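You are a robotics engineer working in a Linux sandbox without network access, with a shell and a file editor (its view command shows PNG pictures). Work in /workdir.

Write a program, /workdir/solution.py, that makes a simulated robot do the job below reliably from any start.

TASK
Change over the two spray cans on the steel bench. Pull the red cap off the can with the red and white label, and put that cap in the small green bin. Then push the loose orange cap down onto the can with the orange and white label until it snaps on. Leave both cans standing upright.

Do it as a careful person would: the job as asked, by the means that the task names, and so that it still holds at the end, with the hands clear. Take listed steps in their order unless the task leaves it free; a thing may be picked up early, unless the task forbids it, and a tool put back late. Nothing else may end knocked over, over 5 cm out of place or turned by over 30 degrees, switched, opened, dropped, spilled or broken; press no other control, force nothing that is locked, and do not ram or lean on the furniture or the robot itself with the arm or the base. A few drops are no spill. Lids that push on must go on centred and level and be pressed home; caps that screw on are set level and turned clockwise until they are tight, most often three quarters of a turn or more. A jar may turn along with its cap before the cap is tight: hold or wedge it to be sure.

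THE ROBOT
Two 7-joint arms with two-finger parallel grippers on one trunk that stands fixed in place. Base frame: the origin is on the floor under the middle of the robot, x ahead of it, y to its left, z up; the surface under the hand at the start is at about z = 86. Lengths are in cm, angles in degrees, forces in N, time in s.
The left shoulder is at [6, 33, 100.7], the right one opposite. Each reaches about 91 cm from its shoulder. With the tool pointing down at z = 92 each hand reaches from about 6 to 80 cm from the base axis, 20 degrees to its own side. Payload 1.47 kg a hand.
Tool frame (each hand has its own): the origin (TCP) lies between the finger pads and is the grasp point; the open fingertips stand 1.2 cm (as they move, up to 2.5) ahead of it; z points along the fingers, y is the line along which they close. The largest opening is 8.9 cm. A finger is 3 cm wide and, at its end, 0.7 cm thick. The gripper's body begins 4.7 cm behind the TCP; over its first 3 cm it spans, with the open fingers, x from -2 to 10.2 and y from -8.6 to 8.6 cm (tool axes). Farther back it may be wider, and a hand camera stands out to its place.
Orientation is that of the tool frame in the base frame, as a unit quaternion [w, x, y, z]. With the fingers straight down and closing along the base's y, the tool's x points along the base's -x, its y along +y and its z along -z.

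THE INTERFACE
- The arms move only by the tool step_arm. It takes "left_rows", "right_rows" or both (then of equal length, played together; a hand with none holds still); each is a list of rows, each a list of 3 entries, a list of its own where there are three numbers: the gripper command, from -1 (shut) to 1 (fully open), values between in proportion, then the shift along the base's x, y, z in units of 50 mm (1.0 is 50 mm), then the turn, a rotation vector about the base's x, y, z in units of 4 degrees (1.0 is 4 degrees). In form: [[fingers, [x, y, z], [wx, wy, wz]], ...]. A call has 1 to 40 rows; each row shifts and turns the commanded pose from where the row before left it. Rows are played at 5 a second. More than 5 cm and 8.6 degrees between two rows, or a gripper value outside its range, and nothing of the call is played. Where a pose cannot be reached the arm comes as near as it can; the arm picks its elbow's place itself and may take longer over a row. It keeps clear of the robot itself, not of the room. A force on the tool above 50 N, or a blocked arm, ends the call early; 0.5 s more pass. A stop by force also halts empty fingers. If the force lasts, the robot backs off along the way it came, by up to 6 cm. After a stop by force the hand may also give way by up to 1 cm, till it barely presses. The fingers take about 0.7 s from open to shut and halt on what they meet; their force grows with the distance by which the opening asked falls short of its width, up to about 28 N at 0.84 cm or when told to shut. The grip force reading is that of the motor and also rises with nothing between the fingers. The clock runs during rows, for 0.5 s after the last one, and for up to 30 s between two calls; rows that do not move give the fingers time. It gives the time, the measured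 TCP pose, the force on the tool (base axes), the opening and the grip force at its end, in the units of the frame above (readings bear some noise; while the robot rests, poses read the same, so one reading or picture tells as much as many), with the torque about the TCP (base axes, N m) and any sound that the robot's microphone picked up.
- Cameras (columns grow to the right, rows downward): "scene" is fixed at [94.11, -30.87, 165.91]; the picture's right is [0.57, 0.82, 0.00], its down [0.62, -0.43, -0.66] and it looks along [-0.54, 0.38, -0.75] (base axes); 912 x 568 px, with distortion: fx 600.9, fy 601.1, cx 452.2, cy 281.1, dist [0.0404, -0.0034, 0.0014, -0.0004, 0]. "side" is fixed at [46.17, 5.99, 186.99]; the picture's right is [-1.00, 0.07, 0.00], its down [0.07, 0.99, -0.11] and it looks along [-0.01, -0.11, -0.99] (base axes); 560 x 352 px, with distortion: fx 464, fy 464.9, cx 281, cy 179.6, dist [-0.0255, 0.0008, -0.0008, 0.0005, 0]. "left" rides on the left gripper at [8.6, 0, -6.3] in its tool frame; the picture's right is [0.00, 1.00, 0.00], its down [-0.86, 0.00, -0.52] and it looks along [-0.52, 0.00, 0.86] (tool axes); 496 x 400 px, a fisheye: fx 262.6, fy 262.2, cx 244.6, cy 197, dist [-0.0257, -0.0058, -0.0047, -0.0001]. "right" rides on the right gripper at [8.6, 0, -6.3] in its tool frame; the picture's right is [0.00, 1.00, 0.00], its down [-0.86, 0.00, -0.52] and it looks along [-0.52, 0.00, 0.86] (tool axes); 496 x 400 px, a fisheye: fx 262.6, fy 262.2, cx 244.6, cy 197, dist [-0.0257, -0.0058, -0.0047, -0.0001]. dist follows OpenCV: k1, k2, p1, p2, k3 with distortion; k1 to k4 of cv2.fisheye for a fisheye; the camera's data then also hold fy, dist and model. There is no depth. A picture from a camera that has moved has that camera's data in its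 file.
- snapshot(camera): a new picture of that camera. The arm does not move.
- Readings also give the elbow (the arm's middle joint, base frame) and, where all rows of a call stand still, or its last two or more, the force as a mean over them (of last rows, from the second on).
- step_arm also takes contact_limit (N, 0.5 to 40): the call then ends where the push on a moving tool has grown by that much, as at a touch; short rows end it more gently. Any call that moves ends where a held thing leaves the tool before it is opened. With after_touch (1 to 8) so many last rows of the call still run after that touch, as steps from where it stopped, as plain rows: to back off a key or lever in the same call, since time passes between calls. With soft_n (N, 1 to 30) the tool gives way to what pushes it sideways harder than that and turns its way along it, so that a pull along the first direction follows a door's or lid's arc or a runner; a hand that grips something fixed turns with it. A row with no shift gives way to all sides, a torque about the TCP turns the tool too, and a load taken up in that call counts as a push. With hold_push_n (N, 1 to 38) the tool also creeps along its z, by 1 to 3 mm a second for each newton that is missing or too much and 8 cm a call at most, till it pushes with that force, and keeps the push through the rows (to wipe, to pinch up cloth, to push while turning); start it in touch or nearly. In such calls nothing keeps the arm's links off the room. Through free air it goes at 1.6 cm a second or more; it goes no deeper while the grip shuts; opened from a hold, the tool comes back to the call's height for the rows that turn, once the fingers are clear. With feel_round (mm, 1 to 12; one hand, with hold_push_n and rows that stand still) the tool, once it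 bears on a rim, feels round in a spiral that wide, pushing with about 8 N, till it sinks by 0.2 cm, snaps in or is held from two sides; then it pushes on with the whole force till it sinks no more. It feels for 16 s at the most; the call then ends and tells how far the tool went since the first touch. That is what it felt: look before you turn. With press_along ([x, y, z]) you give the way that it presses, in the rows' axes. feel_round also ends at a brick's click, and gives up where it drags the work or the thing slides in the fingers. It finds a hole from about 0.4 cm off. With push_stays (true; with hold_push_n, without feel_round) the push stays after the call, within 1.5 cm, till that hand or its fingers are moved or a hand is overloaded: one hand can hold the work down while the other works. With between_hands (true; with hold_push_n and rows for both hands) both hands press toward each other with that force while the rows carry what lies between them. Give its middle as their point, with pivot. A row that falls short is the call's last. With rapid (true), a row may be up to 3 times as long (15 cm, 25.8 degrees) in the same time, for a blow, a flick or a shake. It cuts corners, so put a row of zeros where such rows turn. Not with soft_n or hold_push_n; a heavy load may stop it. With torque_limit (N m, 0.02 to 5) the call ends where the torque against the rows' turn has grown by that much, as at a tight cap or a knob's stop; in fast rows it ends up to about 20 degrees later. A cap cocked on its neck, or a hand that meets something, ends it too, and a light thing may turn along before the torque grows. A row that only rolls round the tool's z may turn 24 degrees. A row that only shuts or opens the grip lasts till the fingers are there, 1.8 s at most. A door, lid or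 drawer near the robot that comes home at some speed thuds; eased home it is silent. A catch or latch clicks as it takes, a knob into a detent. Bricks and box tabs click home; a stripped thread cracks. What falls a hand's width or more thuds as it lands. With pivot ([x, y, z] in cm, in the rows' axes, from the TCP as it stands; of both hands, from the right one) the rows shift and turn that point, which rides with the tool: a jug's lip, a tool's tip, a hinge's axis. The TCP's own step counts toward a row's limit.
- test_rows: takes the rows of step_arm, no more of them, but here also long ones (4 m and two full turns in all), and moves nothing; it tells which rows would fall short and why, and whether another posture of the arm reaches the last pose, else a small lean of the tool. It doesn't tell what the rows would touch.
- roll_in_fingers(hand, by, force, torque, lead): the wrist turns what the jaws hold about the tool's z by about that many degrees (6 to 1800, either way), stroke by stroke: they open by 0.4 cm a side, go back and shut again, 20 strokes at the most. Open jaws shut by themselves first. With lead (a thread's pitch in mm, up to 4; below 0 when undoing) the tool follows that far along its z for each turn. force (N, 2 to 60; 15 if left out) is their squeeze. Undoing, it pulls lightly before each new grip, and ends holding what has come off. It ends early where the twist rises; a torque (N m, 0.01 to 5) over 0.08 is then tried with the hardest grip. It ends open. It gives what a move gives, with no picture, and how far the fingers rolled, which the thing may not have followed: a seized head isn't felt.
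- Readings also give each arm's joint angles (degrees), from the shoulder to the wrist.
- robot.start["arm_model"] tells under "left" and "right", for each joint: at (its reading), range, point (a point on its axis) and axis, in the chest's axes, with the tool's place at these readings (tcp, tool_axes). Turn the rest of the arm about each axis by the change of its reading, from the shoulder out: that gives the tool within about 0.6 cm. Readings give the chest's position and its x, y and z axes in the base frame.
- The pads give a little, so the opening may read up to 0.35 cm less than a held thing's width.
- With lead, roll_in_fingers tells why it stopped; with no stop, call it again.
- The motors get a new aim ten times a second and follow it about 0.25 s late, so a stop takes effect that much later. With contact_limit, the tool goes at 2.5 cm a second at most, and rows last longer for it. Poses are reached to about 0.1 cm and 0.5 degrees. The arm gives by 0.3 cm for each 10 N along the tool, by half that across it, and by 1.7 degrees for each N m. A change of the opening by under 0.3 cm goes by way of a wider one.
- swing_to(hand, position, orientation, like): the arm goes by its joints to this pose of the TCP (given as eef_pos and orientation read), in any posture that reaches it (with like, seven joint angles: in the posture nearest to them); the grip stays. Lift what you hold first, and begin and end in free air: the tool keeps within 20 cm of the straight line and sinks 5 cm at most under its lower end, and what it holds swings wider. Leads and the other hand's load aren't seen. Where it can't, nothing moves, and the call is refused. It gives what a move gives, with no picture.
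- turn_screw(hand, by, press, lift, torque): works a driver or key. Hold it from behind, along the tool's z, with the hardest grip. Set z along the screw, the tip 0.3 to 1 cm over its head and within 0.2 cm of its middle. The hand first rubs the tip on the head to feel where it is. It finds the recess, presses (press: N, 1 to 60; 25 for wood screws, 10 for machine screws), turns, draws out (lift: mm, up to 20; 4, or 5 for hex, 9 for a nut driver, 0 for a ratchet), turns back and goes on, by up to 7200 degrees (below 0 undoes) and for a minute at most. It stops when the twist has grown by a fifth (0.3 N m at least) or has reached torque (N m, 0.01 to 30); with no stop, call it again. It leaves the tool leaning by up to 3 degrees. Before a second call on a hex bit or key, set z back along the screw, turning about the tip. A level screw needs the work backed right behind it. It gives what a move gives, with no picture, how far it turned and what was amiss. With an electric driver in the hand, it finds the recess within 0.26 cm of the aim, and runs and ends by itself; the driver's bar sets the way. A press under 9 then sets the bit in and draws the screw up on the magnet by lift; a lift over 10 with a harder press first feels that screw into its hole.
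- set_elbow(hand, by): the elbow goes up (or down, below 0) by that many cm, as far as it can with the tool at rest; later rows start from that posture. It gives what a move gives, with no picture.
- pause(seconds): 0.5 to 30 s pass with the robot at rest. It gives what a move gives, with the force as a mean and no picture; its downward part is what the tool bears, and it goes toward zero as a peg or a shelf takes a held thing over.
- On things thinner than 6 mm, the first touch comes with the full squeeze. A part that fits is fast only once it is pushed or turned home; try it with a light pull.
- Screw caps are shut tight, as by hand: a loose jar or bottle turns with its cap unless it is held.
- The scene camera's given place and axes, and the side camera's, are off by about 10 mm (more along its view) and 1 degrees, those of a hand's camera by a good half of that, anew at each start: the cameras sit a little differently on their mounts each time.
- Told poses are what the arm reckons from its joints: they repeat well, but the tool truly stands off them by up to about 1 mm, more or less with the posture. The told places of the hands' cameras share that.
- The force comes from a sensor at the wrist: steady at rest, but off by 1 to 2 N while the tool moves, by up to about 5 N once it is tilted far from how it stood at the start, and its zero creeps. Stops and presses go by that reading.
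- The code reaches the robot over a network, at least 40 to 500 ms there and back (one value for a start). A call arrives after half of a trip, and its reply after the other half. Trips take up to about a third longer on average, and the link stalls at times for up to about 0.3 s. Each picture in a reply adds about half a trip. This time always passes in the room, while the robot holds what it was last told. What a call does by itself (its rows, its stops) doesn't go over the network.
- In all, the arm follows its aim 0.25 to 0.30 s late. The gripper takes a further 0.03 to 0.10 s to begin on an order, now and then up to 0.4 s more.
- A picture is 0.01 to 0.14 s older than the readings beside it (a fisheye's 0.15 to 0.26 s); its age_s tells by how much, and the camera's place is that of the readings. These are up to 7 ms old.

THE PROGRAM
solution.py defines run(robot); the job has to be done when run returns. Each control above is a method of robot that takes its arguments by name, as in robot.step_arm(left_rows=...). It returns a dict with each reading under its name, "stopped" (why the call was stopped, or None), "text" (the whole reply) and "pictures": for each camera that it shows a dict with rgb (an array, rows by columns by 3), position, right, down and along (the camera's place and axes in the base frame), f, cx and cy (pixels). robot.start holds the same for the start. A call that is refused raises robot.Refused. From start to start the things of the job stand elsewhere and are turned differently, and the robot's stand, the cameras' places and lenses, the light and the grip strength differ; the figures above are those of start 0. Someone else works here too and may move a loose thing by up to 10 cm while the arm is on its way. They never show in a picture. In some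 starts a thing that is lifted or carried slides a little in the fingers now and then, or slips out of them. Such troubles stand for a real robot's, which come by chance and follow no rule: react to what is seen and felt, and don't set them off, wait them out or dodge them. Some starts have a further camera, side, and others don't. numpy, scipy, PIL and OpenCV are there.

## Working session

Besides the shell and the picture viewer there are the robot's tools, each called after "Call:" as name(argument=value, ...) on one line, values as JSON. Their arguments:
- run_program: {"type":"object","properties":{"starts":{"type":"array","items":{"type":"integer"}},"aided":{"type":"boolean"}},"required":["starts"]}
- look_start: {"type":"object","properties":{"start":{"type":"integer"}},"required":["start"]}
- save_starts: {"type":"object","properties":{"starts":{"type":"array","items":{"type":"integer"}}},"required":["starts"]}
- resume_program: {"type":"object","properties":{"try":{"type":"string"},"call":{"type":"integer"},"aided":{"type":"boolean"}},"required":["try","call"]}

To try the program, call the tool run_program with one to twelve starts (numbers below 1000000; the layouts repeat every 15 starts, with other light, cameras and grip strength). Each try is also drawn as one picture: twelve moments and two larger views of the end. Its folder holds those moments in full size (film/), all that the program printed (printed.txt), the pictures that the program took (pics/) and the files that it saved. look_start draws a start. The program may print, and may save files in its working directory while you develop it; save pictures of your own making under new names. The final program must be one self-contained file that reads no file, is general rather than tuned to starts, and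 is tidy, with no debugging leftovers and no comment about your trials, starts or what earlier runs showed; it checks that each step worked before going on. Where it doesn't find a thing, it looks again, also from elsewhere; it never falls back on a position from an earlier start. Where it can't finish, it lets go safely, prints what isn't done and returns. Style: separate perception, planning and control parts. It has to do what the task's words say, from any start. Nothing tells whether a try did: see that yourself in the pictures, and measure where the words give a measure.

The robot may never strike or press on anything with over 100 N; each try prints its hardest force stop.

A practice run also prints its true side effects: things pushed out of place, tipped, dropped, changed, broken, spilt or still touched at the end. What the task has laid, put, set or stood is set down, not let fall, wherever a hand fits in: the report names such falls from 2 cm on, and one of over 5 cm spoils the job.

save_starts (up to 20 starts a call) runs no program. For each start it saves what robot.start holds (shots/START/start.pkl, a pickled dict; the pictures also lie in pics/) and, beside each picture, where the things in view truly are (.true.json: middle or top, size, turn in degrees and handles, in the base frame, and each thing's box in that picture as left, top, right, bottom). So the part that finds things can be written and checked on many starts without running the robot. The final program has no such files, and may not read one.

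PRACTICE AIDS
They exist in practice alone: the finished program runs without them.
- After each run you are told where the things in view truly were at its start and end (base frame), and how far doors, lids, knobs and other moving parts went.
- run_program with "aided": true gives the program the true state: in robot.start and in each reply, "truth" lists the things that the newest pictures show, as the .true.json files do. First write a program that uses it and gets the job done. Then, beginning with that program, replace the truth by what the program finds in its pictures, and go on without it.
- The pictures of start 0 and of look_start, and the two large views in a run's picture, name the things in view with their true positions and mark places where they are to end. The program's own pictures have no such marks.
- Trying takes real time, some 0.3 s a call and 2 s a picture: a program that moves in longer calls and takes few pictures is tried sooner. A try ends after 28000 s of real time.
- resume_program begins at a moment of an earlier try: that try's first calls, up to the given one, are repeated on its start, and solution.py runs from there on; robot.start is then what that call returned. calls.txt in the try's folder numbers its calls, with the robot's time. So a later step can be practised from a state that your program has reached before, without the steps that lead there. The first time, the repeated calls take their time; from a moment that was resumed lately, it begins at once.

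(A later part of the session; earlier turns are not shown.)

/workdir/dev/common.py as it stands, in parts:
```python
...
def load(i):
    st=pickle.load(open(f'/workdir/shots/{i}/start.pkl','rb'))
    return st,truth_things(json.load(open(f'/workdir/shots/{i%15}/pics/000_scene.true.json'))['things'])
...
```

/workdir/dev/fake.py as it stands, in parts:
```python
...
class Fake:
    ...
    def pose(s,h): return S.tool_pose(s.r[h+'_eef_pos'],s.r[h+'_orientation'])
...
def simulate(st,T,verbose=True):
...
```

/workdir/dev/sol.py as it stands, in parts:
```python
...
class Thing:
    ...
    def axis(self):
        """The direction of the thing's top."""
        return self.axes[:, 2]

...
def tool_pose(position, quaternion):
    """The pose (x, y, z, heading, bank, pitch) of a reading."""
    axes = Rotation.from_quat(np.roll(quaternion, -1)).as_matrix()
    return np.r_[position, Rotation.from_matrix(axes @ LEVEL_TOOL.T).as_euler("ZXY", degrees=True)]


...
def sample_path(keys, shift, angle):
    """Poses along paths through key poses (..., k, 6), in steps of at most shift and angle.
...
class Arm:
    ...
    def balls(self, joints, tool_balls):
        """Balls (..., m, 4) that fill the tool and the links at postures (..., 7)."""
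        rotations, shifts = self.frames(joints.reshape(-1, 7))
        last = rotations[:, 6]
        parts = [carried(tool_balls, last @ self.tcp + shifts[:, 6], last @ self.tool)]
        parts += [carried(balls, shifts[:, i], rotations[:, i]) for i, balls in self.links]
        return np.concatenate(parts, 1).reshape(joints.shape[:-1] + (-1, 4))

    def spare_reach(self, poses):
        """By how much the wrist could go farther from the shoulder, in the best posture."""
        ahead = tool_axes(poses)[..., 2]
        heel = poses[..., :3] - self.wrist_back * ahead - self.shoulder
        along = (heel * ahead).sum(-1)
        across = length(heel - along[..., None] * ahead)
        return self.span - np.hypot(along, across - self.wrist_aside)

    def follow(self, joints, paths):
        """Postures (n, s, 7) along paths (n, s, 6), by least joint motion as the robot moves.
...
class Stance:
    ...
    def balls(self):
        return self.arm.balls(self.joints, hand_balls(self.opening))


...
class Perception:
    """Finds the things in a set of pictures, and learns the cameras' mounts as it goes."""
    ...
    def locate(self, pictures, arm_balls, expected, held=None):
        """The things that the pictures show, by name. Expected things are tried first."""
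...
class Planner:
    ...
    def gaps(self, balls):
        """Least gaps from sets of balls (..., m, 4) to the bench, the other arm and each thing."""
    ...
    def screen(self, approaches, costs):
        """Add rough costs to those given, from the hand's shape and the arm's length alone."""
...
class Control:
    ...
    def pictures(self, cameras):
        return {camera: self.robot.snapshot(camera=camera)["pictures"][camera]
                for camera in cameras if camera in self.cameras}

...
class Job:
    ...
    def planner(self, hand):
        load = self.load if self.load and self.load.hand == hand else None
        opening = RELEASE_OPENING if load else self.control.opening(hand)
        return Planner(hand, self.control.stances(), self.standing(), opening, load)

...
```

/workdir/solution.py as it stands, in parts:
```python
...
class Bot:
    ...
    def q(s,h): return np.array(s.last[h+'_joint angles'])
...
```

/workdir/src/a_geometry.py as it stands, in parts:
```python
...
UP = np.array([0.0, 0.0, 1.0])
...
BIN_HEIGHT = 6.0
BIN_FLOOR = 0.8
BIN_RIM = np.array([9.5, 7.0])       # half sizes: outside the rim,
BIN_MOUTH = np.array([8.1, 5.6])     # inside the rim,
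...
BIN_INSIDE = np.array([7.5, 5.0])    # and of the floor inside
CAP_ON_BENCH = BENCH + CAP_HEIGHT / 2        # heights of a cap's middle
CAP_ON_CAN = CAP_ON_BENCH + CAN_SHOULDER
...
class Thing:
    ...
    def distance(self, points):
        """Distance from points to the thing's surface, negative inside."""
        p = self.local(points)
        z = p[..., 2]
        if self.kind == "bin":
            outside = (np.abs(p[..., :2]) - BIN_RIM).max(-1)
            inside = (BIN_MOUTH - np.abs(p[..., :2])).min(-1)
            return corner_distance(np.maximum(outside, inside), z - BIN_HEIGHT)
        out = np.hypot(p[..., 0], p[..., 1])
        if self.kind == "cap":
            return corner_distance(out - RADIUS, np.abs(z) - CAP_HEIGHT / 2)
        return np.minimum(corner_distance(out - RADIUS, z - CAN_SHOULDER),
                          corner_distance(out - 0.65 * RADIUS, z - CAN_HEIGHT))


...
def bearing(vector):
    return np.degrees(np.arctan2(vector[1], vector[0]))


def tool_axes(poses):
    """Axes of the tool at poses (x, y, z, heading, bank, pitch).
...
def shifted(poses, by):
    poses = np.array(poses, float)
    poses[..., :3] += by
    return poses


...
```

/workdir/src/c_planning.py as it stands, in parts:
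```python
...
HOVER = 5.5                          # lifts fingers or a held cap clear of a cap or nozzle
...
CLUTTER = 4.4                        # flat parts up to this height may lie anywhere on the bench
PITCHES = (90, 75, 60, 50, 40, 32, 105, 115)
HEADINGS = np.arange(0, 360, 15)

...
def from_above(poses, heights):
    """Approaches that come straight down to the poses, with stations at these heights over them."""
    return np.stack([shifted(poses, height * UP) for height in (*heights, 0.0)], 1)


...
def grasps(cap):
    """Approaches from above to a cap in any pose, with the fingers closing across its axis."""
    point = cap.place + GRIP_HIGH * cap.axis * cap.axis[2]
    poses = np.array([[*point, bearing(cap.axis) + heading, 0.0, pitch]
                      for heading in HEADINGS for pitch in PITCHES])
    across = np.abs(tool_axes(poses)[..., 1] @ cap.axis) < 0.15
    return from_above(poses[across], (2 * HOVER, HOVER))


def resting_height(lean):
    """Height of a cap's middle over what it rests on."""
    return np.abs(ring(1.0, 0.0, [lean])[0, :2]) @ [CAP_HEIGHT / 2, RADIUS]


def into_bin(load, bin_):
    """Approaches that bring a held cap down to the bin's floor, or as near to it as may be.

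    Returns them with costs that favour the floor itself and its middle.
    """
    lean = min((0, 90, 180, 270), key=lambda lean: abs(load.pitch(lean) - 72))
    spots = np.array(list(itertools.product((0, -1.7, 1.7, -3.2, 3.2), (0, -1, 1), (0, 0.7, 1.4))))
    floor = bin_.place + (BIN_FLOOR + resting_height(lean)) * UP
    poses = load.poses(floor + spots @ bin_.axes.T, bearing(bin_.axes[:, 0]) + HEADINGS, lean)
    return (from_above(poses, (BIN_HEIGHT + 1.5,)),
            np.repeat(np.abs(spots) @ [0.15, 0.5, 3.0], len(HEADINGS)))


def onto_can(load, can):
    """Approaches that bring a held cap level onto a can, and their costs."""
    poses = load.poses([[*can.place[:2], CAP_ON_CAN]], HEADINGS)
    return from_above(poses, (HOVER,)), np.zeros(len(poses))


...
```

View /workdir/dev/m1.png

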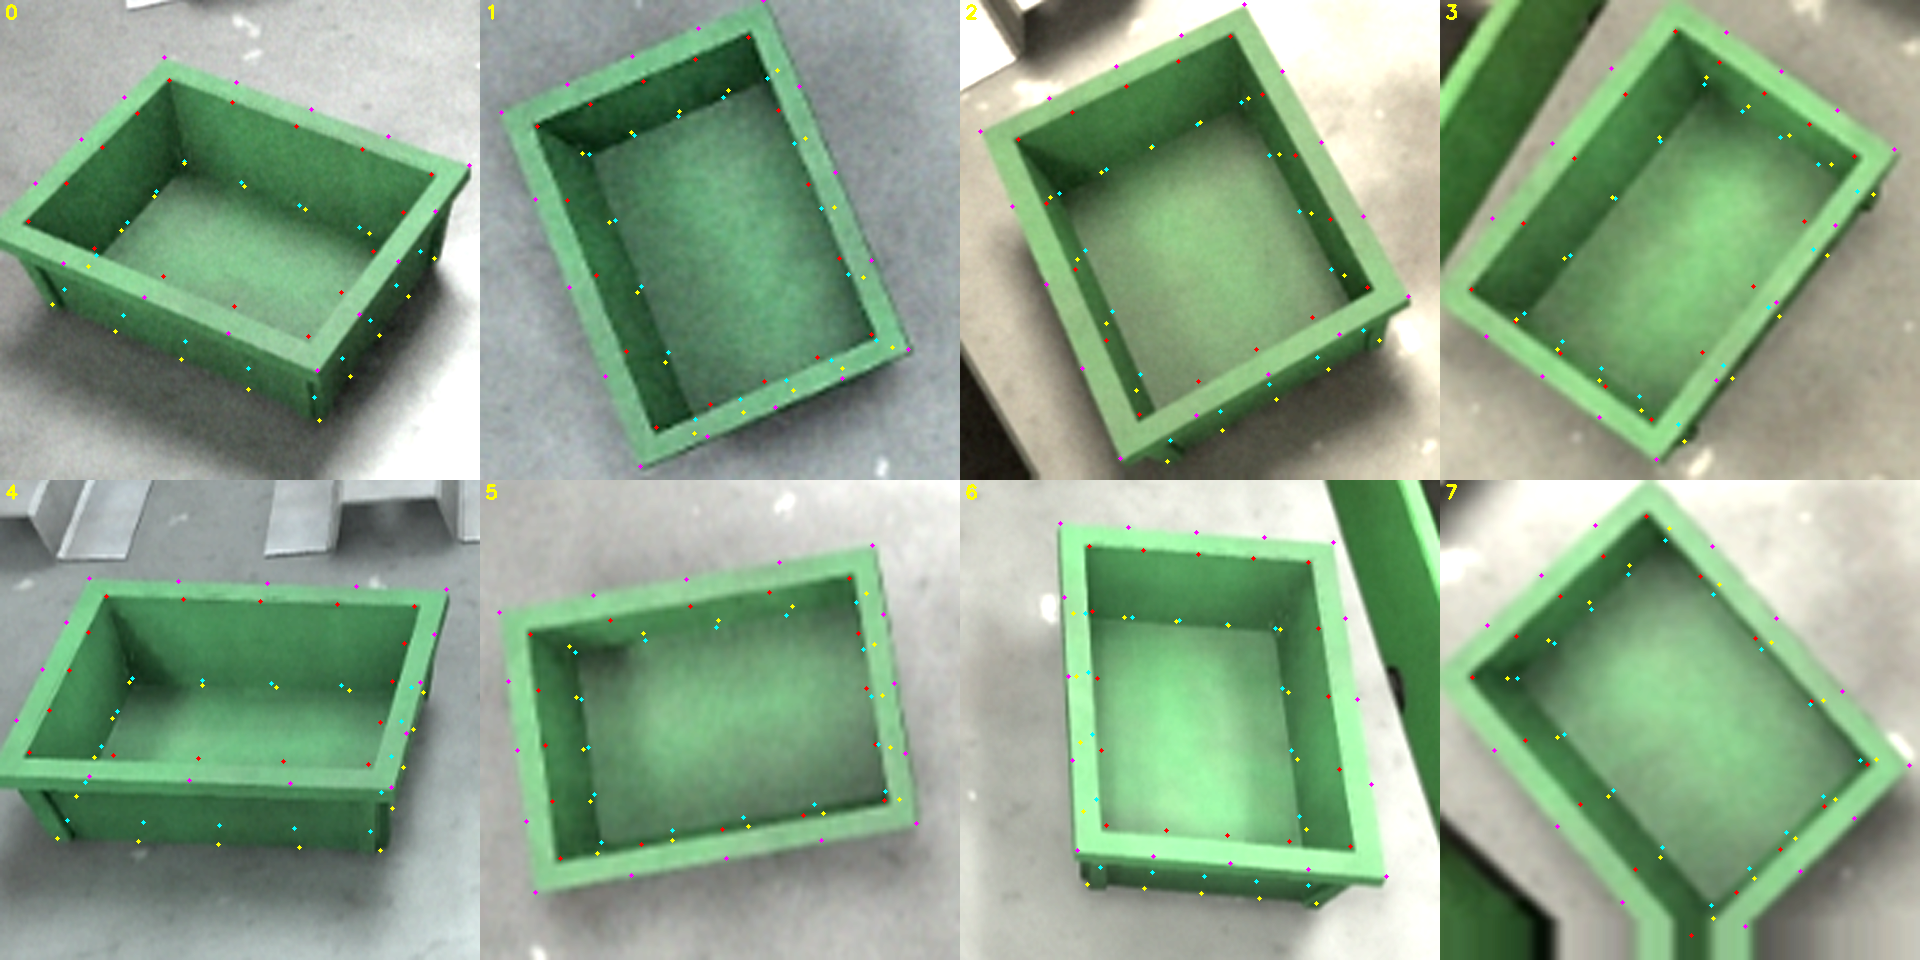

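```bash
cd /workdir/dev && python3 - <<'E'
p='../src/a_geometry.py'; s=open(p).read()
a=s.index("BIN_RIM = "); b=s.index("CAP_ON_BENCH =")
s=s[:a]+'''BIN_RIM = np.array([9.4, 6.9])       # half sizes: outside the rim,
BIN_MOUTH = np.array([8.2, 5.7])     # inside the rim,
BIN_FOOT = np.array([7.8, 5.3])      # and outside the foot
BIN_TAPER = 0.15                     # the walls' slope
'''+s[b:]
s=s.replace('''            inside = (BIN_MOUTH - np.abs(p[..., :2])).min(-1)
''','''            inside = (BIN_MOUTH - np.abs(p[..., :2])).min(-1)
            inside -= BIN_TAPER * np.maximum(BIN_HEIGHT - z, 0)
''')
open(p,'w').write(s)
p='../src/c_planning.py'; s=open(p).read()
s=s.replace('''PITCHES = (90, 75, 60, 50, 40, 32, 105, 115)
''','''# Pitches of a grasp, each with how far the cap sits toward the fingertips. Flat ones reach farthest.
PITCHES = {90: 0, 75: 0, 60: 0.3, 52: 1.2, 45: 1.3, 38: 1.4, 30: 1.4, 105: 0, 115: 0.3}
''')
s=s.replace('''    across = np.abs(tool_axes(poses)[..., 1] @ cap.axis) < 0.15
    return from_above(poses[across], (2 * HOVER, HOVER))''','''    axes = tool_axes(poses)
    poses = shifted(poses, -axes[..., 2] * np.tile(list(PITCHES.values()), len(HEADINGS))[:, None])
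    return from_above(poses[np.abs(axes[..., 1] @ cap.axis) < 0.15], (2 * HOVER, HOVER))''')
a=s.index("    spots = np.array(list(itertools.product((0, -1.7"); b=s.index("def onto_can")
s=s[:a]+'''    spots = np.array(list(itertools.product((0, -1.8, 1.8, -3.5, 3.5), (0, -1.1, 1.1),
                                            (0, 0.7, 1.4, 2.6))))
    floor = bin_.place + (BIN_FLOOR + resting_height(lean)) * UP
    poses = load.poses(floor + spots @ bin_.axes.T, bearing(bin_.axes[:, 0]) + HEADINGS, lean)
    spots = np.repeat(spots, len(HEADINGS), axis=0)
    over_rim = BIN_HEIGHT - BIN_FLOOR + 1.5 - spots[:, 2:]
    return from_above(poses, [over_rim]), spots ** 2 @ [0.05, 0.5, 1.0] + 3 * spots[:, 2]


'''+s[b:]
s=s.replace("HEADINGS = np.arange(0, 360, 15)","HEADINGS = np.arange(0, 360, 10)")
open(p,'w').write(s)
E
python3 fake.py 5 6 10 13 14 | awk '/layout/{n=0} n++<9'
```

```text
layout 5
   3.6s left [ 59.3  11.7  95.3 -81.8   0.    5. ] gaps [ 4.1 42.   1.   1.4 18.2 11.7 12.7] ease 35.0 J6 99.0
   1.1s right [  58.9   10.7  103.  -290.     0.    38. ] gaps [ 6.7  4.   2.3  1.1 21.8  3.6 15.8] ease 64.0 J6 31.0
   0.3s right [  89.3   -6.4   92.2 -327.     0.    38. ] gaps [ 4.1 42.  18.1  0.5  3.2 18.2] ease 9.0 J6 28.0
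   1.1s right [  42.     0.    89.1 -250.     0.    90. ] gaps [ 1.7 23.7  9.  37.4 32.6  7.4  1.1] ease 61.0 J6 52.0
   0.3s right [  58.7   -4.8  102.1 -260.     0.    90. ] gaps [ 6.7 35.2  7.9 24.6 20.3  1.7] ease 36.0 J6 80.0
Done.
   cpu 8 robot 79 calls 46 looks 19 ease 9
layout 6
   3.4s left [ 59.7   8.4  95.3 275.4   0.    5. ] gaps [ 4.1 42.   1.   1.4 14.3  8.2  9.6] ease 42.0 J6 49.0
   1.2s right [  60.1    7.3  102.8 -250.     0.    30. ] gaps [ 6.7  4.2  2.3  1.1 14.1  2.4 14.3] ease 25.0 J6 96.0
   0.2s right [  86.1    1.3   93.2 -306.     0.    30. ] gaps [ 5.2 40.2 13.2  0.8  1.7 18.4] ease 5.0 J6 47.0
   1.1s right [  42.     5.    89.1 -260.     0.    90. ] gaps [ 1.7 19.7  5.8 32.9 26.5  8.9  1.1] ease 70.0 J6 54.0
   0.3s right [  57.5   -4.7  102.1 -280.     0.    90. ] gaps [ 6.7 36.5  6.4 22.9 14.1  1.7] ease 40.0 J6 79.0
Done.
   cpu 8 robot 77 calls 46 looks 19 ease -inf
layout 10
   3.0s right [68.9 10.9 95.3 54.9  0.   5. ] gaps [ 4.1 34.5  1.   1.4  8.5  1.5  8.6] ease 28.0 J6 51.0
   1.0s left [ 68.7  11.8 103.  -80.    0.   45. ] gaps [ 6.7  2.3  2.3  1.1 12.7 17.1 23.3] ease 38.0 J6 76.0
   0.4s left [  55.9   16.3   90.  -100.     0.    45. ] gaps [ 2.  42.   5.2 18.7 21.8 14.2] ease 44.0 J6 77.0
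   2.1s left [ 55.4  16.2  90.3 -71.2   0.   45. ] gaps [ 2.5 42.   6.2  1.1 21.5 23.8 12.3] ease 53.0 J6 47.0
   0.4s left [ 55.4  16.2  90.  -70.    0.   45. ] gaps [ 2.  42.   6.5 22.  23.8 12.5] ease 52.0 J6 46.0
   2.0s left [ 55.4  16.2  90.3 -72.5   0.   45. ] gaps [ 2.5 42.   6.1  1.1 21.3 23.8 12.3] ease 53.0 J6 50.0
   0.4s left [ 55.5  16.3  90.  -80.    0.   45. ] gaps [ 2.  42.   6.  20.8 23.3 13. ] ease 54.0 J6 58.0
   2.0s left [ 55.4  16.2  90.3 -68.3   0.   45. ] gaps [ 2.5 42.   6.4  1.1 21.9 23.8 12.1] ease 51.0 J6 45.0
layout 13
   1.9s left [  72.2   21.7   95.3 -449.7    0.     9. ] gaps [ 3.3 42.   0.8  1.  13.8 14.6 22.1] ease 20.0 J6 70.0
   0.9s right [ 71.6  20.6 102.8  60.    0.   30. ] gaps [ 6.7  3.4  2.3  1.1 13.8  6.1 15.3] ease 17.0 J6 18.0
   0.3s right [90.5 -4.1 92.  15.   0.  30. ] gaps [ 4.  41.2 18.8  0.6  3.  13.7] ease 10.0 J6 10.0
   1.3s right [ 47.1   4.3  90.  100.    0.   52. ] gaps [ 2.3 27.5 21.4 32.3 27.6 12.6  1.1] ease 63.0 J6 49.0
   0.3s right [ 72.    2.4 103.   50.    0.   52. ] gaps [ 6.7 38.8 12.2 15.5 12.2  1.7] ease 41.0 J6 45.0
Done.
   cpu 7 robot 85 calls 46 looks 19 ease 10
layout 14
   4.1s left [ 58.9   6.5  95.3 -76.6   0.    5. ] gaps [ 4.1 42.   1.   1.4  3.  15.7  9.7] ease 34.0 J6 92.0
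   1.1s right [ 58.8   5.8 103.   80.    0.   52. ] gaps [ 6.7  4.   2.3  1.1 10.6  8.9 14.5] ease 52.0 J6 51.0
   0.4s right [76.   7.6 90.8 42.   0.  52. ] gaps [ 2.8 35.3  2.   0.9  5.  14.4] ease 33.0 J6 31.0
   1.2s right [42.   0.  89.1 90.   0.  90. ] gaps [ 1.7 24.3  6.7 23.8 19.  12.6  1.1] ease 61.0 J6 52.0
   0.3s right [ 58.9 -14.5 102.1  60.    0.   90. ] gaps [ 6.7 42.  12.3 22.8 13.9  1.7] ease 50.0 J6 77.0
Done.
   cpu 9 robot 78 calls 46 looks 19 ease 32
```

```bash
cd /workdir/dev && cat > b2.py <<'E'
from fake import *
def can_reach(self,sequel):
    P=self.planner(self.load.hand); A,c=sequel(self.load); sc=P.screen(A,c)
    print('finite',np.isfinite(sc).sum(),'J',P.stance.joints)
    for i in np.argsort(sc)[:6]:
        if not np.isfinite(sc[i]): break
        a=A[i].copy(); a[:,3]-=360*round((a[0,3]-P.stance.pose[3])/360)
        path,m=S.sample_path(np.vstack([P.stance.pose,a])[None],3,10); J,e=P.arm.follow(P.stance.joints,path)
        print(a[-1],c[i].round(1),sc[i].round(1),P.arm.spare_reach(a),e[0].round(),'\n    ',J[0,m[1]].round(),J[0,-1].round(),P.gaps(P.arm.balls(J[:,m[1]:],P.tool)).min(1))
    sys.exit()
S.Job.can_reach=can_reach
simulate(*load(int(sys.argv[1])))
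E
python3 b2.py 10; python3 b2.py 6
```

```text
   3.0s right [68.9 10.9 95.3 54.9  0.   5. ] gaps [ 4.1 34.5  1.   1.4  8.5  1.5  8.6] ease 28.0 J6 51.0
   1.0s left [ 68.7  11.8 103.  -80.    0.   45. ] gaps [ 6.7  2.3  2.3  1.1 12.7 17.1 23.3] ease 38.0 J6 76.0
finite 7 J [ 31.53  30.08 -38.57  74.48  63.96  81.16 -93.05]
[86.91  5.24 92.22 -7.    0.   45.  ] 6.8 15.0 [1.2  1.74] [47. 50. 52. 52. 50. 46. 40. 31. 15. 17. 18.] 
     [ 41.  71. -59.  41.  55.  41.  -1.] [ 42.  74. -57.  45.  58.  35.  -4.] [[ 4.18 34.14 -1.81  0.38  9.89 12.25]]
[ 87.09   5.68  93.42 -37.     0.    45.  ] 15.2 21.3 [0.7  1.17] [47. 47. 45. 43. 40. 36. 30. 22.  8. 11. 13.] 
     [ 28.  68. -43.  35.  69.  49. -44.] [ 30.  69. -41.  40.  71.  44. -48.] [[ 5.38 39.9  -0.71  0.61 12.2  18.14]]
[86.91  5.24 93.42 -7.    0.   45.  ] 15.2 21.9 [1.2  1.66] [47. 50. 52. 52. 50. 46. 40. 31. 15. 16. 18.] 
     [ 41.  71. -59.  41.  55.  41.  -1.] [ 42.  73. -57.  45.  57.  36.  -3.] [[ 5.38 34.23 -1.12  0.55 10.38 13.05]]
[ 87.01   5.54  93.42 -27.     0.    45.  ] 15.2 21.9 [1.39 1.84] [47. 48. 48. 47. 44. 40. 35. 27. 15. 17. 18.] 
     [ 35.  67. -47.  42.  66.  42. -33.] [ 36.  68. -45.  45.  68.  38. -37.] [[ 5.38 37.27 -1.45  0.5  11.57 16.46]]
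[86.91  5.08 93.42  3.    0.   45.  ] 15.2 22.2 [0.31 0.8 ] [47. 51. 53. 54. 53. 50. 45. 38. 28.  6.  8. 11.] 
     [ 38.  76. -65.  31.  49.  47.  18.] [ 41.  77. -64.  37.  51.  41.  16.] [[ 5.38 34.58 -0.2   0.47  9.08 11.77]]
[ 86.95   5.4   93.42 -17.     0.    45.  ] 15.2 22.4 [1.55 2.  ] [47. 49. 50. 49. 47. 44. 38. 30. 17. 19. 20.] 
     [ 39.  68. -53.  44.  61.  40. -19.] [ 40.  70. -51.  47.  63.  35. -21.] [[ 5.38 35.33 -1.62  0.47 11.31 14.69]]
   3.1s left [ 59.7   8.4  95.3 275.4   0.    5. ] gaps [ 4.1 42.   1.   1.4 14.3  8.2  9.6] ease 42.0 J6 49.0
   1.1s right [  60.1    7.3  102.8 -250.     0.    30. ] gaps [ 6.7  4.2  2.3  1.1 14.1  2.4 14.3] ease 25.0 J6 96.0
finite 15 J [  39.19   42.75  -38.72   62.     83.35   98.95 -103.57]
[  86.28    2.61   93.2  -326.      0.     30.  ] 14.7 19.0 [1.97 2.02] [35. 39. 42. 44. 45. 45. 43. 40. 35. 28. 17. 17. 17.] 
     [ 42.  71. -50.  44.  94.  30. -55.] [ 42.  74. -48.  44.  98.  27. -60.] [[ 5.22 34.29  5.04  0.78 -4.58 12.96]]
[  86.41    2.45   93.2  -316.      0.     30.  ] 14.7 19.1 [1.23 1.35] [35. 37. 39. 40. 40. 40. 38. 35. 30. 23. 12. 12. 13.] 
     [ 36.  71. -47.  39.  97.  39. -65.] [ 36.  74. -45.  40. 100.  37. -70.] [[ 5.22 36.9   8.79  0.94 -2.45 15.44]]
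[  87.89    1.82   93.2  -326.      0.     30.  ] 14.6 19.7 [0.76 0.82] [35. 38. 40. 42. 43. 43. 42. 39. 35. 29. 21.  7.  6.  6.] 
     [ 36.  76. -52.  33.  91.  32. -48.] [ 36.  79. -50.  33.  94.  29. -53.] [[ 5.22 36.93  6.67  0.78 -4.7  12.96]]
[  86.17    2.8    93.2  -336.      0.     30.  ] 14.7 19.9 [2.19 2.21] [35. 40. 45. 47. 49. 49. 47. 43. 38. 29. 18. 18. 17.] 
     [ 46.  74. -56.  45.  86.  24. -37.] [ 46.  77. -53.  44.  89.  20. -41.] [[ 5.22 32.45  2.05  0.58 -6.26 10.14]]
[  86.76    3.6    93.2  -326.      0.     30.  ] 15.3 20.0 [1.15 1.19] [35. 39. 41. 43. 44. 43. 41. 38. 32. 24. 10. 10. 10.] 
     [ 40.  75. -52.  37.  92.  30. -49.] [ 40.  77. -49.  37.  95.  27. -53.] [[ 5.22 35.31  4.61  0.88 -5.39 12.1 ]]
[  87.79    2.01   93.2  -336.      0.     30.  ] 14.6 20.2 [1.02 1.04] [35. 40. 43. 46. 47. 47. 46. 43. 39. 32. 23.  9.  9.  8.] 
     [ 41.  78. -58.  36.  84.  26. -31.] [ 40.  81. -56.  35.  86.  22. -34.] [[ 5.22 34.6   3.87  0.58 -7.03 10.29]]
```

```bash
cd /workdir/dev && cat > wrap.py <<'E'


# ---- development logging ----
import pickle as _pickle, time as _time, traceback as _tb
_run = run
_LOG = {'calls': [], 'takes': []}
class _Proxy:
    def __init__(s, r): s.r = r; s.start = r.start; s.Refused = r.Refused; s.shots = 0; s.truth = []
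    def snapshot(s, camera):
        r = s.r.snapshot(camera=camera); s.shots += 1; r['pictures'][camera]['n'] = s.shots
        for t in r.get('truth') or []:
            if not any(u['centre'] == t['centre'] for u in s.truth): s.truth.append(t)
        return r
    def test_rows(s, **k):
        r = s.r.test_rows(**k)
        if 'every row' not in r['text']: print('   TEST', r['text'][:300])
        return r
    def step_arm(s, **k):
        r = s.r.step_arm(**k); key = [a for a in k if a.endswith('_rows')][0]; h = key[:-5]
        _LOG['calls'].append((k, {a: b for a, b in r.items() if a not in ('pictures', 'text')}))
        extra = {a: b for a, b in r.items() if not a.startswith(('left_', 'right_', 'chest')) and 'joints allow' not in a and a not in ('text', 'pictures', 'time_s', 'truth') and b}
        print(f"   t{r['time_s']} {h[0]} n{len(k[key])} lim{k.get('contact_limit')}", tool_pose(r[h + '_eef_pos'], r[h + '_orientation']).round(1), 'F', r[h + '_wrist_force'], 'w', r[h + '_grip_width'], 'J', np.round(r[h + '_joint angles']).astype(int), extra or '')
        return r
def run(robot):
    np.set_printoptions(suppress=True, precision=2, linewidth=200)
    p = _Proxy(robot); locate = Perception.locate
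    p.truth = list(robot.start.get('truth') or [])
    _LOG['start'] = {a: b for a, b in robot.start.items() if a != 'pictures'}
    def logged(self, pictures, balls, expected, held=None):
        t0 = _time.process_time(); before = (self.fixes.copy(), self.doubt.copy())
        found = locate(self, pictures, balls, expected, held)
        _LOG['takes'].append(dict(pictures={c: {a: b for a, b in q.items() if a != 'rgb'} for c, q in pictures.items()}, balls=balls, expected={n: vars(t) for n, t in expected.items()}, held=held, truth=p.truth, call=len(_LOG['calls']), before=before, fixes=self.fixes.copy(), found={n: vars(t) for n, t in found.items()}))
        o = f"   LOOK{len(_LOG['takes']) - 1} {_time.process_time() - t0:.1f}s"
        for n, t in found.items():
            o += f" | {n[0]}{n[-3:]} {t.place.round(1) if t.kind == 'cap' else t.place[:2].round(1)}" + ('' if t.upright and t.axis[2] > 0 else f' ax{t.axis}')
            c = [np.array(u['centre']) for u in p.truth if u['name'].endswith({'cap': 'lid', 'can': 'can', 'bin': 'green bin'}[t.kind])]
            if c:
                e = min(((t.place - a)[:3 if t.kind == 'cap' else 2] for a in c), key=np.linalg.norm); o += f' e{np.linalg.norm(e):.2f}'
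        print(o); p.truth = []
        return found
    Perception.locate = logged
    try: _run(p)
    except Exception: print(_tb.format_exc())
    finally: _pickle.dump(_LOG, open('log.pkl', 'wb'))
E
cat > build.sh <<'E'
cd /workdir; cat src/[a-e]_*.py "$@" > solution.py; python3 -c "import ast;ast.parse(open('solution.py').read())"; wc -l solution.py
E
sed -i 's/(0, 0.7, 1.4, 2.6))))/(0, 0.7, 1.4, 2.6, 3.8))))/' ../src/c_planning.py; bash build.sh dev/wrap.py
```

```text
1438 solution.py
```

Call:
run_program(starts=[0,1,2,3], aided=true)

```text
start 0: the program ran to its end; ended at 29 s after 24 calls; force stops 0; side effects: none; picture: runs/007_start0/film.png
truly, at the start (base frame, cm): penetrating oil can middle [49.0, 12.0, 94.1], turned -90.0 degrees; lid middle [49.0, 12.0, 101.3], turned -90.0 degrees; small green bin middle [70.0, 8.2, 89.0], turned 13.0 degrees; brake cleaner can middle [59.0, -14.8, 94.1], turned -110.0 degrees; lid middle [42.0, 0.0, 88.3], turned -90.0 degrees
truly, at the end (base frame, cm): penetrating oil can middle [49.0, 12.0, 94.1], turned -90.0 degrees; lid middle [49.0, 12.0, 101.3], turned -90.0 degrees; small green bin middle [70.0, 8.2, 89.0], turned 13.0 degrees; brake cleaner can middle [59.0, -14.8, 94.1], turned -110.0 degrees; lid middle [42.0, 0.0, 88.3], turned -90.0 degrees; steel cross member middle [69.0, 31.0, 87.9], turned -2.0 degrees; steel cross member middle [65.0, -36.5, 87.9], turned -89.0 degrees
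ed in row 3 (left hand): the arm was blocked (forearm on something outside); the commanded pose is now the measured one', 'hardest press of base, trunk or arm so far': '53 N', 'stops so far': 8, 'stopped in row 3 (left hand)': 'the arm was blocked (forearm on something outside); the commanded pose is now the measured one'}
Trying again: the left hand didn't arrive: stopped in row 3 (left hand): the arm was blocked (forearm on something outside); the commanded pose is now the measured one.
   t25.2 l n8 limNone [ 38.7  30.  117.5 -69.1  -2.3  46.2] F [-1.5, 1.1, -0.3] w 8.88 J [ 26 -44 -32 126  20  79 -71] {'stopped': 'stopped in row 3 (left hand): the arm was blocked (forearm on something outside); the commanded pose is now the measured one', 'hardest press of base, trunk or arm so far': '53 N', 'stops so far': 9, 'stopped in row 3 (left hand)': 'the arm was blocked (forearm on something outside); the commanded pose is now the measured one'}
While clearing the hands: the left hand didn't arrive: stopped in row 3 (left hand): the arm was blocked (forearm on something outside); the commanded pose is now the measured one.
   t27.4 l n8 limNone [ 39.6  29.4 117.2 -68.9  -2.6  46.7] F [-1.6, 1.1, -0.3] w 8.88 J [ 27 -42 -32 126  21  78 -70] {'stopped': 'stopped in row 3 (left hand): the arm was blocked (forearm on something outside); the commanded pose is now the measured one', 'hardest press of base, trunk or arm so far': '54 N', 'stops so far': 10, 'stopped in row 3 (left hand)': 'the arm was blocked (forearm on something outside); the commanded pose is now the measured one'}
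While clearing the hands: the left hand didn't arrive: stopped in row 3 (left hand): the arm was blocked (forearm on something outside); the commanded pose is now the measured one.
   t28.8 l n8 limNone [ 39.3  29.7 117.3 -67.1  -2.7  46. ] F [-1.5, 1.2, -0.4] w 8.88 J [ 26 -43 -31 127  21  77 -69] {'stopped': 'stopped in row 4 (left hand): the arm was blocked (forearm on something outside); the commanded pose is now the measured one', 'hardest press of base, trunk or arm so far': '54 N', 'stops so far': 11, 'stopped in row 4 (left hand)': 'the arm was blocked (forearm on something outside); the commanded pose is now the measured one'}
While clearing the hands: the left hand didn't arrive: stopped in row 4 (left hand): the arm was blocked (forearm on something outside); the commanded pose is now the measured one.
Not done: the red cap is not in the bin; the orange cap is not snapped on.

start 1: the program ran to its end; ended at 151 s after 127 calls; force stops 0; side effects: none; picture: runs/007_start1/film.png
truly, at the start (base frame, cm): penetrating oil can middle [52.4, 13.8, 94.1], turned 105.0 degrees; lid middle [52.4, 13.8, 101.3], turned 105.0 degrees; small green bin middle [69.7, 9.0, 89.0], turned 105.0 degrees; brake cleaner can middle [50.5, -10.3, 94.1], turned 130.0 degrees; lid middle [37.0, 0.0, 88.3], turned -90.0 degrees
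truly, at the end (base frame, cm): penetrating oil can middle [52.4, 13.8, 94.1], turned 105.0 degrees; lid middle [69.8, 9.0, 88.8], turned 26.0 degrees; small green bin middle [69.7, 9.0, 89.0], turned 105.0 degrees; brake cleaner can middle [50.4, -10.4, 94.1], turned 130.0 degrees; lid middle [50.4, -10.4, 101.3], turned -110.0 degrees; steel cross member middle [60.0, -36.5, 87.9], turned -89.0 degrees; steel cross member middle [61.0, 31.0, 87.9], turned -2.0 degrees
 t125.8 r n16 limNone [ 50.5 -10.5 107.7  69.8   0.1  90.1] F [-0.2, 0.0, 0.0] w 6.6 J [ 56   5 -31  94   2  82 -45] 
   LOOK17 0.7s | rcap [69.9  9.2 88.3] e0.54 | ocap [ 50.6 -10.5 106.8] ax[0.02 0.   1.  ] e0.16 | gbin [69.8  9. ] e0.07 | rcan [52.5 13.8] e0.06 | ocan [ 50.5 -10.5] e0.15
   t128.4 r n3 limNone [ 50.5 -10.5 107.7  69.8   0.1  90.1] F [-0.2, -0.2, -0.1] w 6.6 J [ 56   5 -31  94   2  82 -45] 
   t129.5 r n2 limNone [ 50.4 -10.4 107.7  70.3  -0.4  89.7] F [-0.1, 0.0, -0.1] w 6.6 J [ 56   4 -31  95   2  81 -45] 
   t130.7 r n3 limNone [ 50.4 -10.4 107.7  70.3  -0.4  89.7] F [0.0, 0.0, 0.0] w 6.6 J [ 56   4 -31  95   2  81 -45] 
   t135.6 r n22 lim6.0 [ 50.5 -10.4 102.2  70.3  -0.5  89.7] F [0.0, 0.4, 1.1] w 6.6 J [ 56   4 -30 104   2  72 -45] {'stopped': "stopped in row 21 (right hand): the force on the tool changed by as much as was asked; the commanded pose now lies on the row's line, as far along as the tool got", 'stopped in row 21 (right hand)': "the force on the tool changed by as much as was asked; the commanded pose now lies on the row's line, as far along as the tool got"}
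   t136.8 r n3 limNone [ 50.4 -10.4 102.2  70.2  -0.5  89.7] F [-0.1, 0.0, 1.1] w 6.6 J [ 56   4 -30 104   2  72 -45] 
   t140.4 r n38 lim18.0 [ 50.4 -10.4 102.   70.3  -0.6  89.2] F [-0.6, -0.6, 1.0] w 6.6 J [ 55   4 -29 105   2  71 -45] {'stopped': "stopped in row 15 (right hand): the force on the tool changed by as much as was asked; the commanded pose now lies on the row's line, as far along as the tool got", 'heard': 'snap', 'stopped in row 15 (right hand)': "the force on the tool changed by as much as was asked; the commanded pose now lies on the row's line, as far along as the tool got"}
   t141.6 r n3 limNone [ 50.4 -10.4 102.1  70.3  -0.4  89.7] F [-0.1, 0.5, 1.2] w 6.6 J [ 55   4 -29 104   2  72 -45] 
   t143.1 r n3 limNone [ 50.4 -10.4 102.   70.3  -0.4  89.7] F [-0.1, -0.1, 0.3] w 7.68 J [ 55   4 -29 104   2  72 -45] 
   t144.9 r n6 limNone [ 50.4 -10.4 107.5  70.3  -0.4  89.7] F [-0.1, -0.3, 0.2] w 7.68 J [ 54   4 -29  95   2  81 -45] 
   t146.4 r n3 limNone [ 50.4 -10.4 107.5  70.3  -0.4  89.7] F [0.0, -0.2, 0.0] w 8.88 J [ 54   4 -29  95   2  81 -45] 
   t150.2 r n14 limNone [ 34.  -36.  118.   45.2  -0.2  34.7] F [0.0, 0.3, 0.0] w 8.88 J [ 28 -78 -35 144  -2  64 -40] 
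   LOOK18 0.9s | rcap [70.   9.2 88.3] e0.57 | ocap [ 50.4 -10.4 101.2] ax[-0.01 -0.01  1.  ] e0.12 | gbin [69.8  9. ] e0.09 | rcan [52.5 13.8] e0.08 | ocan [ 50.4 -10.4] e0.02
Done.

start 2: the program ran to its end; ended at 34 s after 24 calls; force stops 0; side effects: none; picture: runs/007_start2/film.png
truly, at the start (base frame, cm): penetrating oil can middle [47.4, 12.0, 94.1], turned -90.0 degrees; lid middle [47.4, 12.0, 101.3], turned -90.0 degrees; small green bin middle [72.3, 9.8, 89.0], turned 156.0 degrees; brake cleaner can middle [47.4, -10.0, 94.1], turned -90.0 degrees; lid middle [42.0, 0.0, 88.3], turned -90.0 degrees
truly, at the end (base frame, cm): penetrating oil can middle [47.4, 12.0, 94.1], turned -90.0 degrees; lid middle [47.4, 12.0, 101.3], turned -90.0 degrees; small green bin middle [72.3, 9.8, 89.0], turned 156.0 degrees; brake cleaner can middle [47.4, -10.0, 94.1], turned -90.0 degrees; steel cross member middle [67.4, 31.0, 87.9], turned -2.0 degrees; lid middle [42.0, 0.0, 88.3], turned -90.0 degrees; steel cross member middle [65.0, -36.5, 87.9], turned -89.0 degrees
ped in row 3 (left hand): the arm was blocked (forearm on something outside); the commanded pose is now the measured one', 'hardest press of base, trunk or arm so far': '67 N', 'stops so far': 8, 'stopped in row 3 (left hand)': 'the arm was blocked (forearm on something outside); the commanded pose is now the measured one'}
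Trying again: the left hand didn't arrive: stopped in row 3 (left hand): the arm was blocked (forearm on something outside); the commanded pose is now the measured one.
   t28.8 l n8 limNone [ 38.   29.7 117.3 -71.6  -2.1  47.2] F [-0.1, 0.2, -0.5] w 8.88 J [ 26 -44 -31 126  20  81 -72] {'stopped': 'stopped in row 4 (left hand): the arm was blocked (forearm on something outside); the commanded pose is now the measured one', 'hardest press of base, trunk or arm so far': '67 N', 'stops so far': 9, 'stopped in row 4 (left hand)': 'the arm was blocked (forearm on something outside); the commanded pose is now the measured one'}
While clearing the hands: the left hand didn't arrive: stopped in row 4 (left hand): the arm was blocked (forearm on something outside); the commanded pose is now the measured one.
   t31.2 l n8 limNone [ 39.   29.4 117.1 -71.3  -2.3  47.4] F [-0.2, 0.3, -0.5] w 8.88 J [ 27 -41 -32 125  21  80 -72] {'stopped': 'stopped in row 3 (left hand): the arm was blocked (forearm on something outside); the commanded pose is now the measured one', 'hardest press of base, trunk or arm so far': '67 N', 'stops so far': 10, 'stopped in row 3 (left hand)': 'the arm was blocked (forearm on something outside); the commanded pose is now the measured one'}
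While clearing the hands: the left hand didn't arrive: stopped in row 3 (left hand): the arm was blocked (forearm on something outside); the commanded pose is now the measured one.
   t33.8 l n8 limNone [ 40.   29.8 117.2 -69.3  -2.2  46.6] F [-0.1, 0.2, 0.0] w 8.88 J [ 26 -41 -32 125  21  78 -72] {'stopped': 'stopped in row 4 (left hand): the arm was blocked (forearm on something outside); the commanded pose is now the measured one', 'hardest press of base, trunk or arm so far': '67 N', 'stops so far': 11, 'stopped in row 4 (left hand)': 'the arm was blocked (forearm on something outside); the commanded pose is now the measured one'}
While clearing the hands: the left hand didn't arrive: stopped in row 4 (left hand): the arm was blocked (forearm on something outside); the commanded pose is now the measured one.
Not done: the red cap is not in the bin; the orange cap is not snapped on.

start 3: the program ran to its end; ended at 165 s after 127 calls; force stops 0; side effects: none; picture: runs/007_start3/film.png
truly, at the start (base frame, cm): penetrating oil can middle [45.7, 17.0, 94.1], turned -90.0 degrees; lid middle [45.7, 17.0, 101.3], turned -90.0 degrees; small green bin middle [67.4, 8.6, 89.0], turned 139.0 degrees; brake cleaner can middle [45.7, -5.0, 94.1], turned -90.0 degrees; lid middle [42.0, 5.0, 88.3], turned -90.0 degrees
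truly, at the end (base frame, cm): penetrating oil can middle [45.7, 17.0, 94.1], turned -90.0 degrees; lid middle [68.1, 9.5, 88.8], turned -123.0 degrees; small green bin middle [67.4, 8.6, 89.0], turned 139.0 degrees; brake cleaner can middle [45.7, -5.0, 94.1], turned -90.0 degrees; lid middle [45.7, -5.0, 101.3], turned -98.0 degrees; steel cross member middle [65.0, -31.5, 87.9], turned -88.0 degrees; steel cross member middle [65.7, 36.0, 87.9], turned -2.0 degrees
 [0.0, -0.3, -0.2] w 6.6 J [ 27  15  20  80  -6  85 -72] 
   LOOK17 0.9s | rcap [68.3  9.3 88.3] e0.56 | ocap [ 45.8  -5.  106.8] ax[ 0.   -0.01  1.  ] e0.16 | gbin [67.5  8.5] e0.11 | rcan [45.8 17. ] e0.11 | ocan [45.8 -5. ] e0.10
   t139.9 l n3 limNone [  45.8   -5.   107.8 -119.7    0.4   90.3] F [0.0, -0.3, -0.1] w 6.6 J [ 27  15  20  80  -6  85 -72] 
   t141.1 l n2 limNone [  45.8   -5.   107.8 -120.3    0.    89.6] F [-0.1, -0.1, 0.0] w 6.6 J [ 27  16  20  80  -5  85 -73] 
   t142.4 l n3 limNone [  45.8   -5.   107.8 -120.3    0.    89.6] F [-0.1, -0.1, -0.1] w 6.6 J [ 27  16  20  80  -5  85 -73] 
   t147.4 l n22 lim6.0 [  45.8   -5.   102.3 -120.2    0.1   89.8] F [-0.1, 0.0, 1.2] w 6.6 J [ 26  15  20  90  -5  76 -73] {'stopped': "stopped in row 22 (left hand): the force on the tool changed by as much as was asked; the commanded pose now lies on the row's line, as far along as the tool got", 'stopped in row 22 (left hand)': "the force on the tool changed by as much as was asked; the commanded pose now lies on the row's line, as far along as the tool got"}
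   t148.7 l n3 limNone [  45.8   -5.   102.3 -120.3   -0.3   89.7] F [-0.1, -0.5, 0.6] w 6.6 J [ 26  15  20  90  -5  76 -73] 
   t152.5 l n38 lim18.0 [  45.8   -5.   102.2 -120.2    0.1   89.7] F [-0.1, 0.1, 0.0] w 6.6 J [ 26  15  21  90  -5  76 -73] {'stopped': "stopped in row 16 (left hand): the force on the tool changed by as much as was asked; the commanded pose now lies on the row's line, as far along as the tool got", 'heard': 'snap', 'stopped in row 16 (left hand)': "the force on the tool changed by as much as was asked; the commanded pose now lies on the row's line, as far along as the tool got"}
   t154.1 l n3 limNone [  45.8   -5.   102.2 -120.2    0.    89.6] F [0.9, -0.5, -0.1] w 6.6 J [ 26  15  20  90  -5  76 -73] 
   t155.6 l n3 limNone [  45.7   -5.   102.1 -120.2    0.    89.6] F [0.0, -0.1, -0.2] w 7.68 J [ 26  15  21  90  -5  76 -73] 
   t157.6 l n6 limNone [  45.7   -5.   107.6 -120.2    0.    89.6] F [-0.1, -0.2, -0.1] w 7.68 J [ 26  16  21  81  -5  85 -73] 
   t159.1 l n3 limNone [  45.7   -5.   107.6 -120.2    0.    89.6] F [0.1, 0.0, -0.1] w 8.88 J [ 26  16  21  81  -5  85 -73] 
   t163.7 l n17 limNone [ 34.   36.  118.  -45.2   0.3  35.2] F [0.4, 0.2, 0.8] w 8.88 J [-10 -58 -21 142  34  75 -73] 
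   LOOK18 1.0s | rcap [68.3  9.3 88.3] e0.60 | ocap [ 45.8  -5.2 101.2] ax[-0.01  0.02  1.  ] e0.27 | gbin [67.5  8.6] e0.10 | rcan [45.8 16.9] e0.15 | ocan [45.8 -5.1] e0.16
Done.
```

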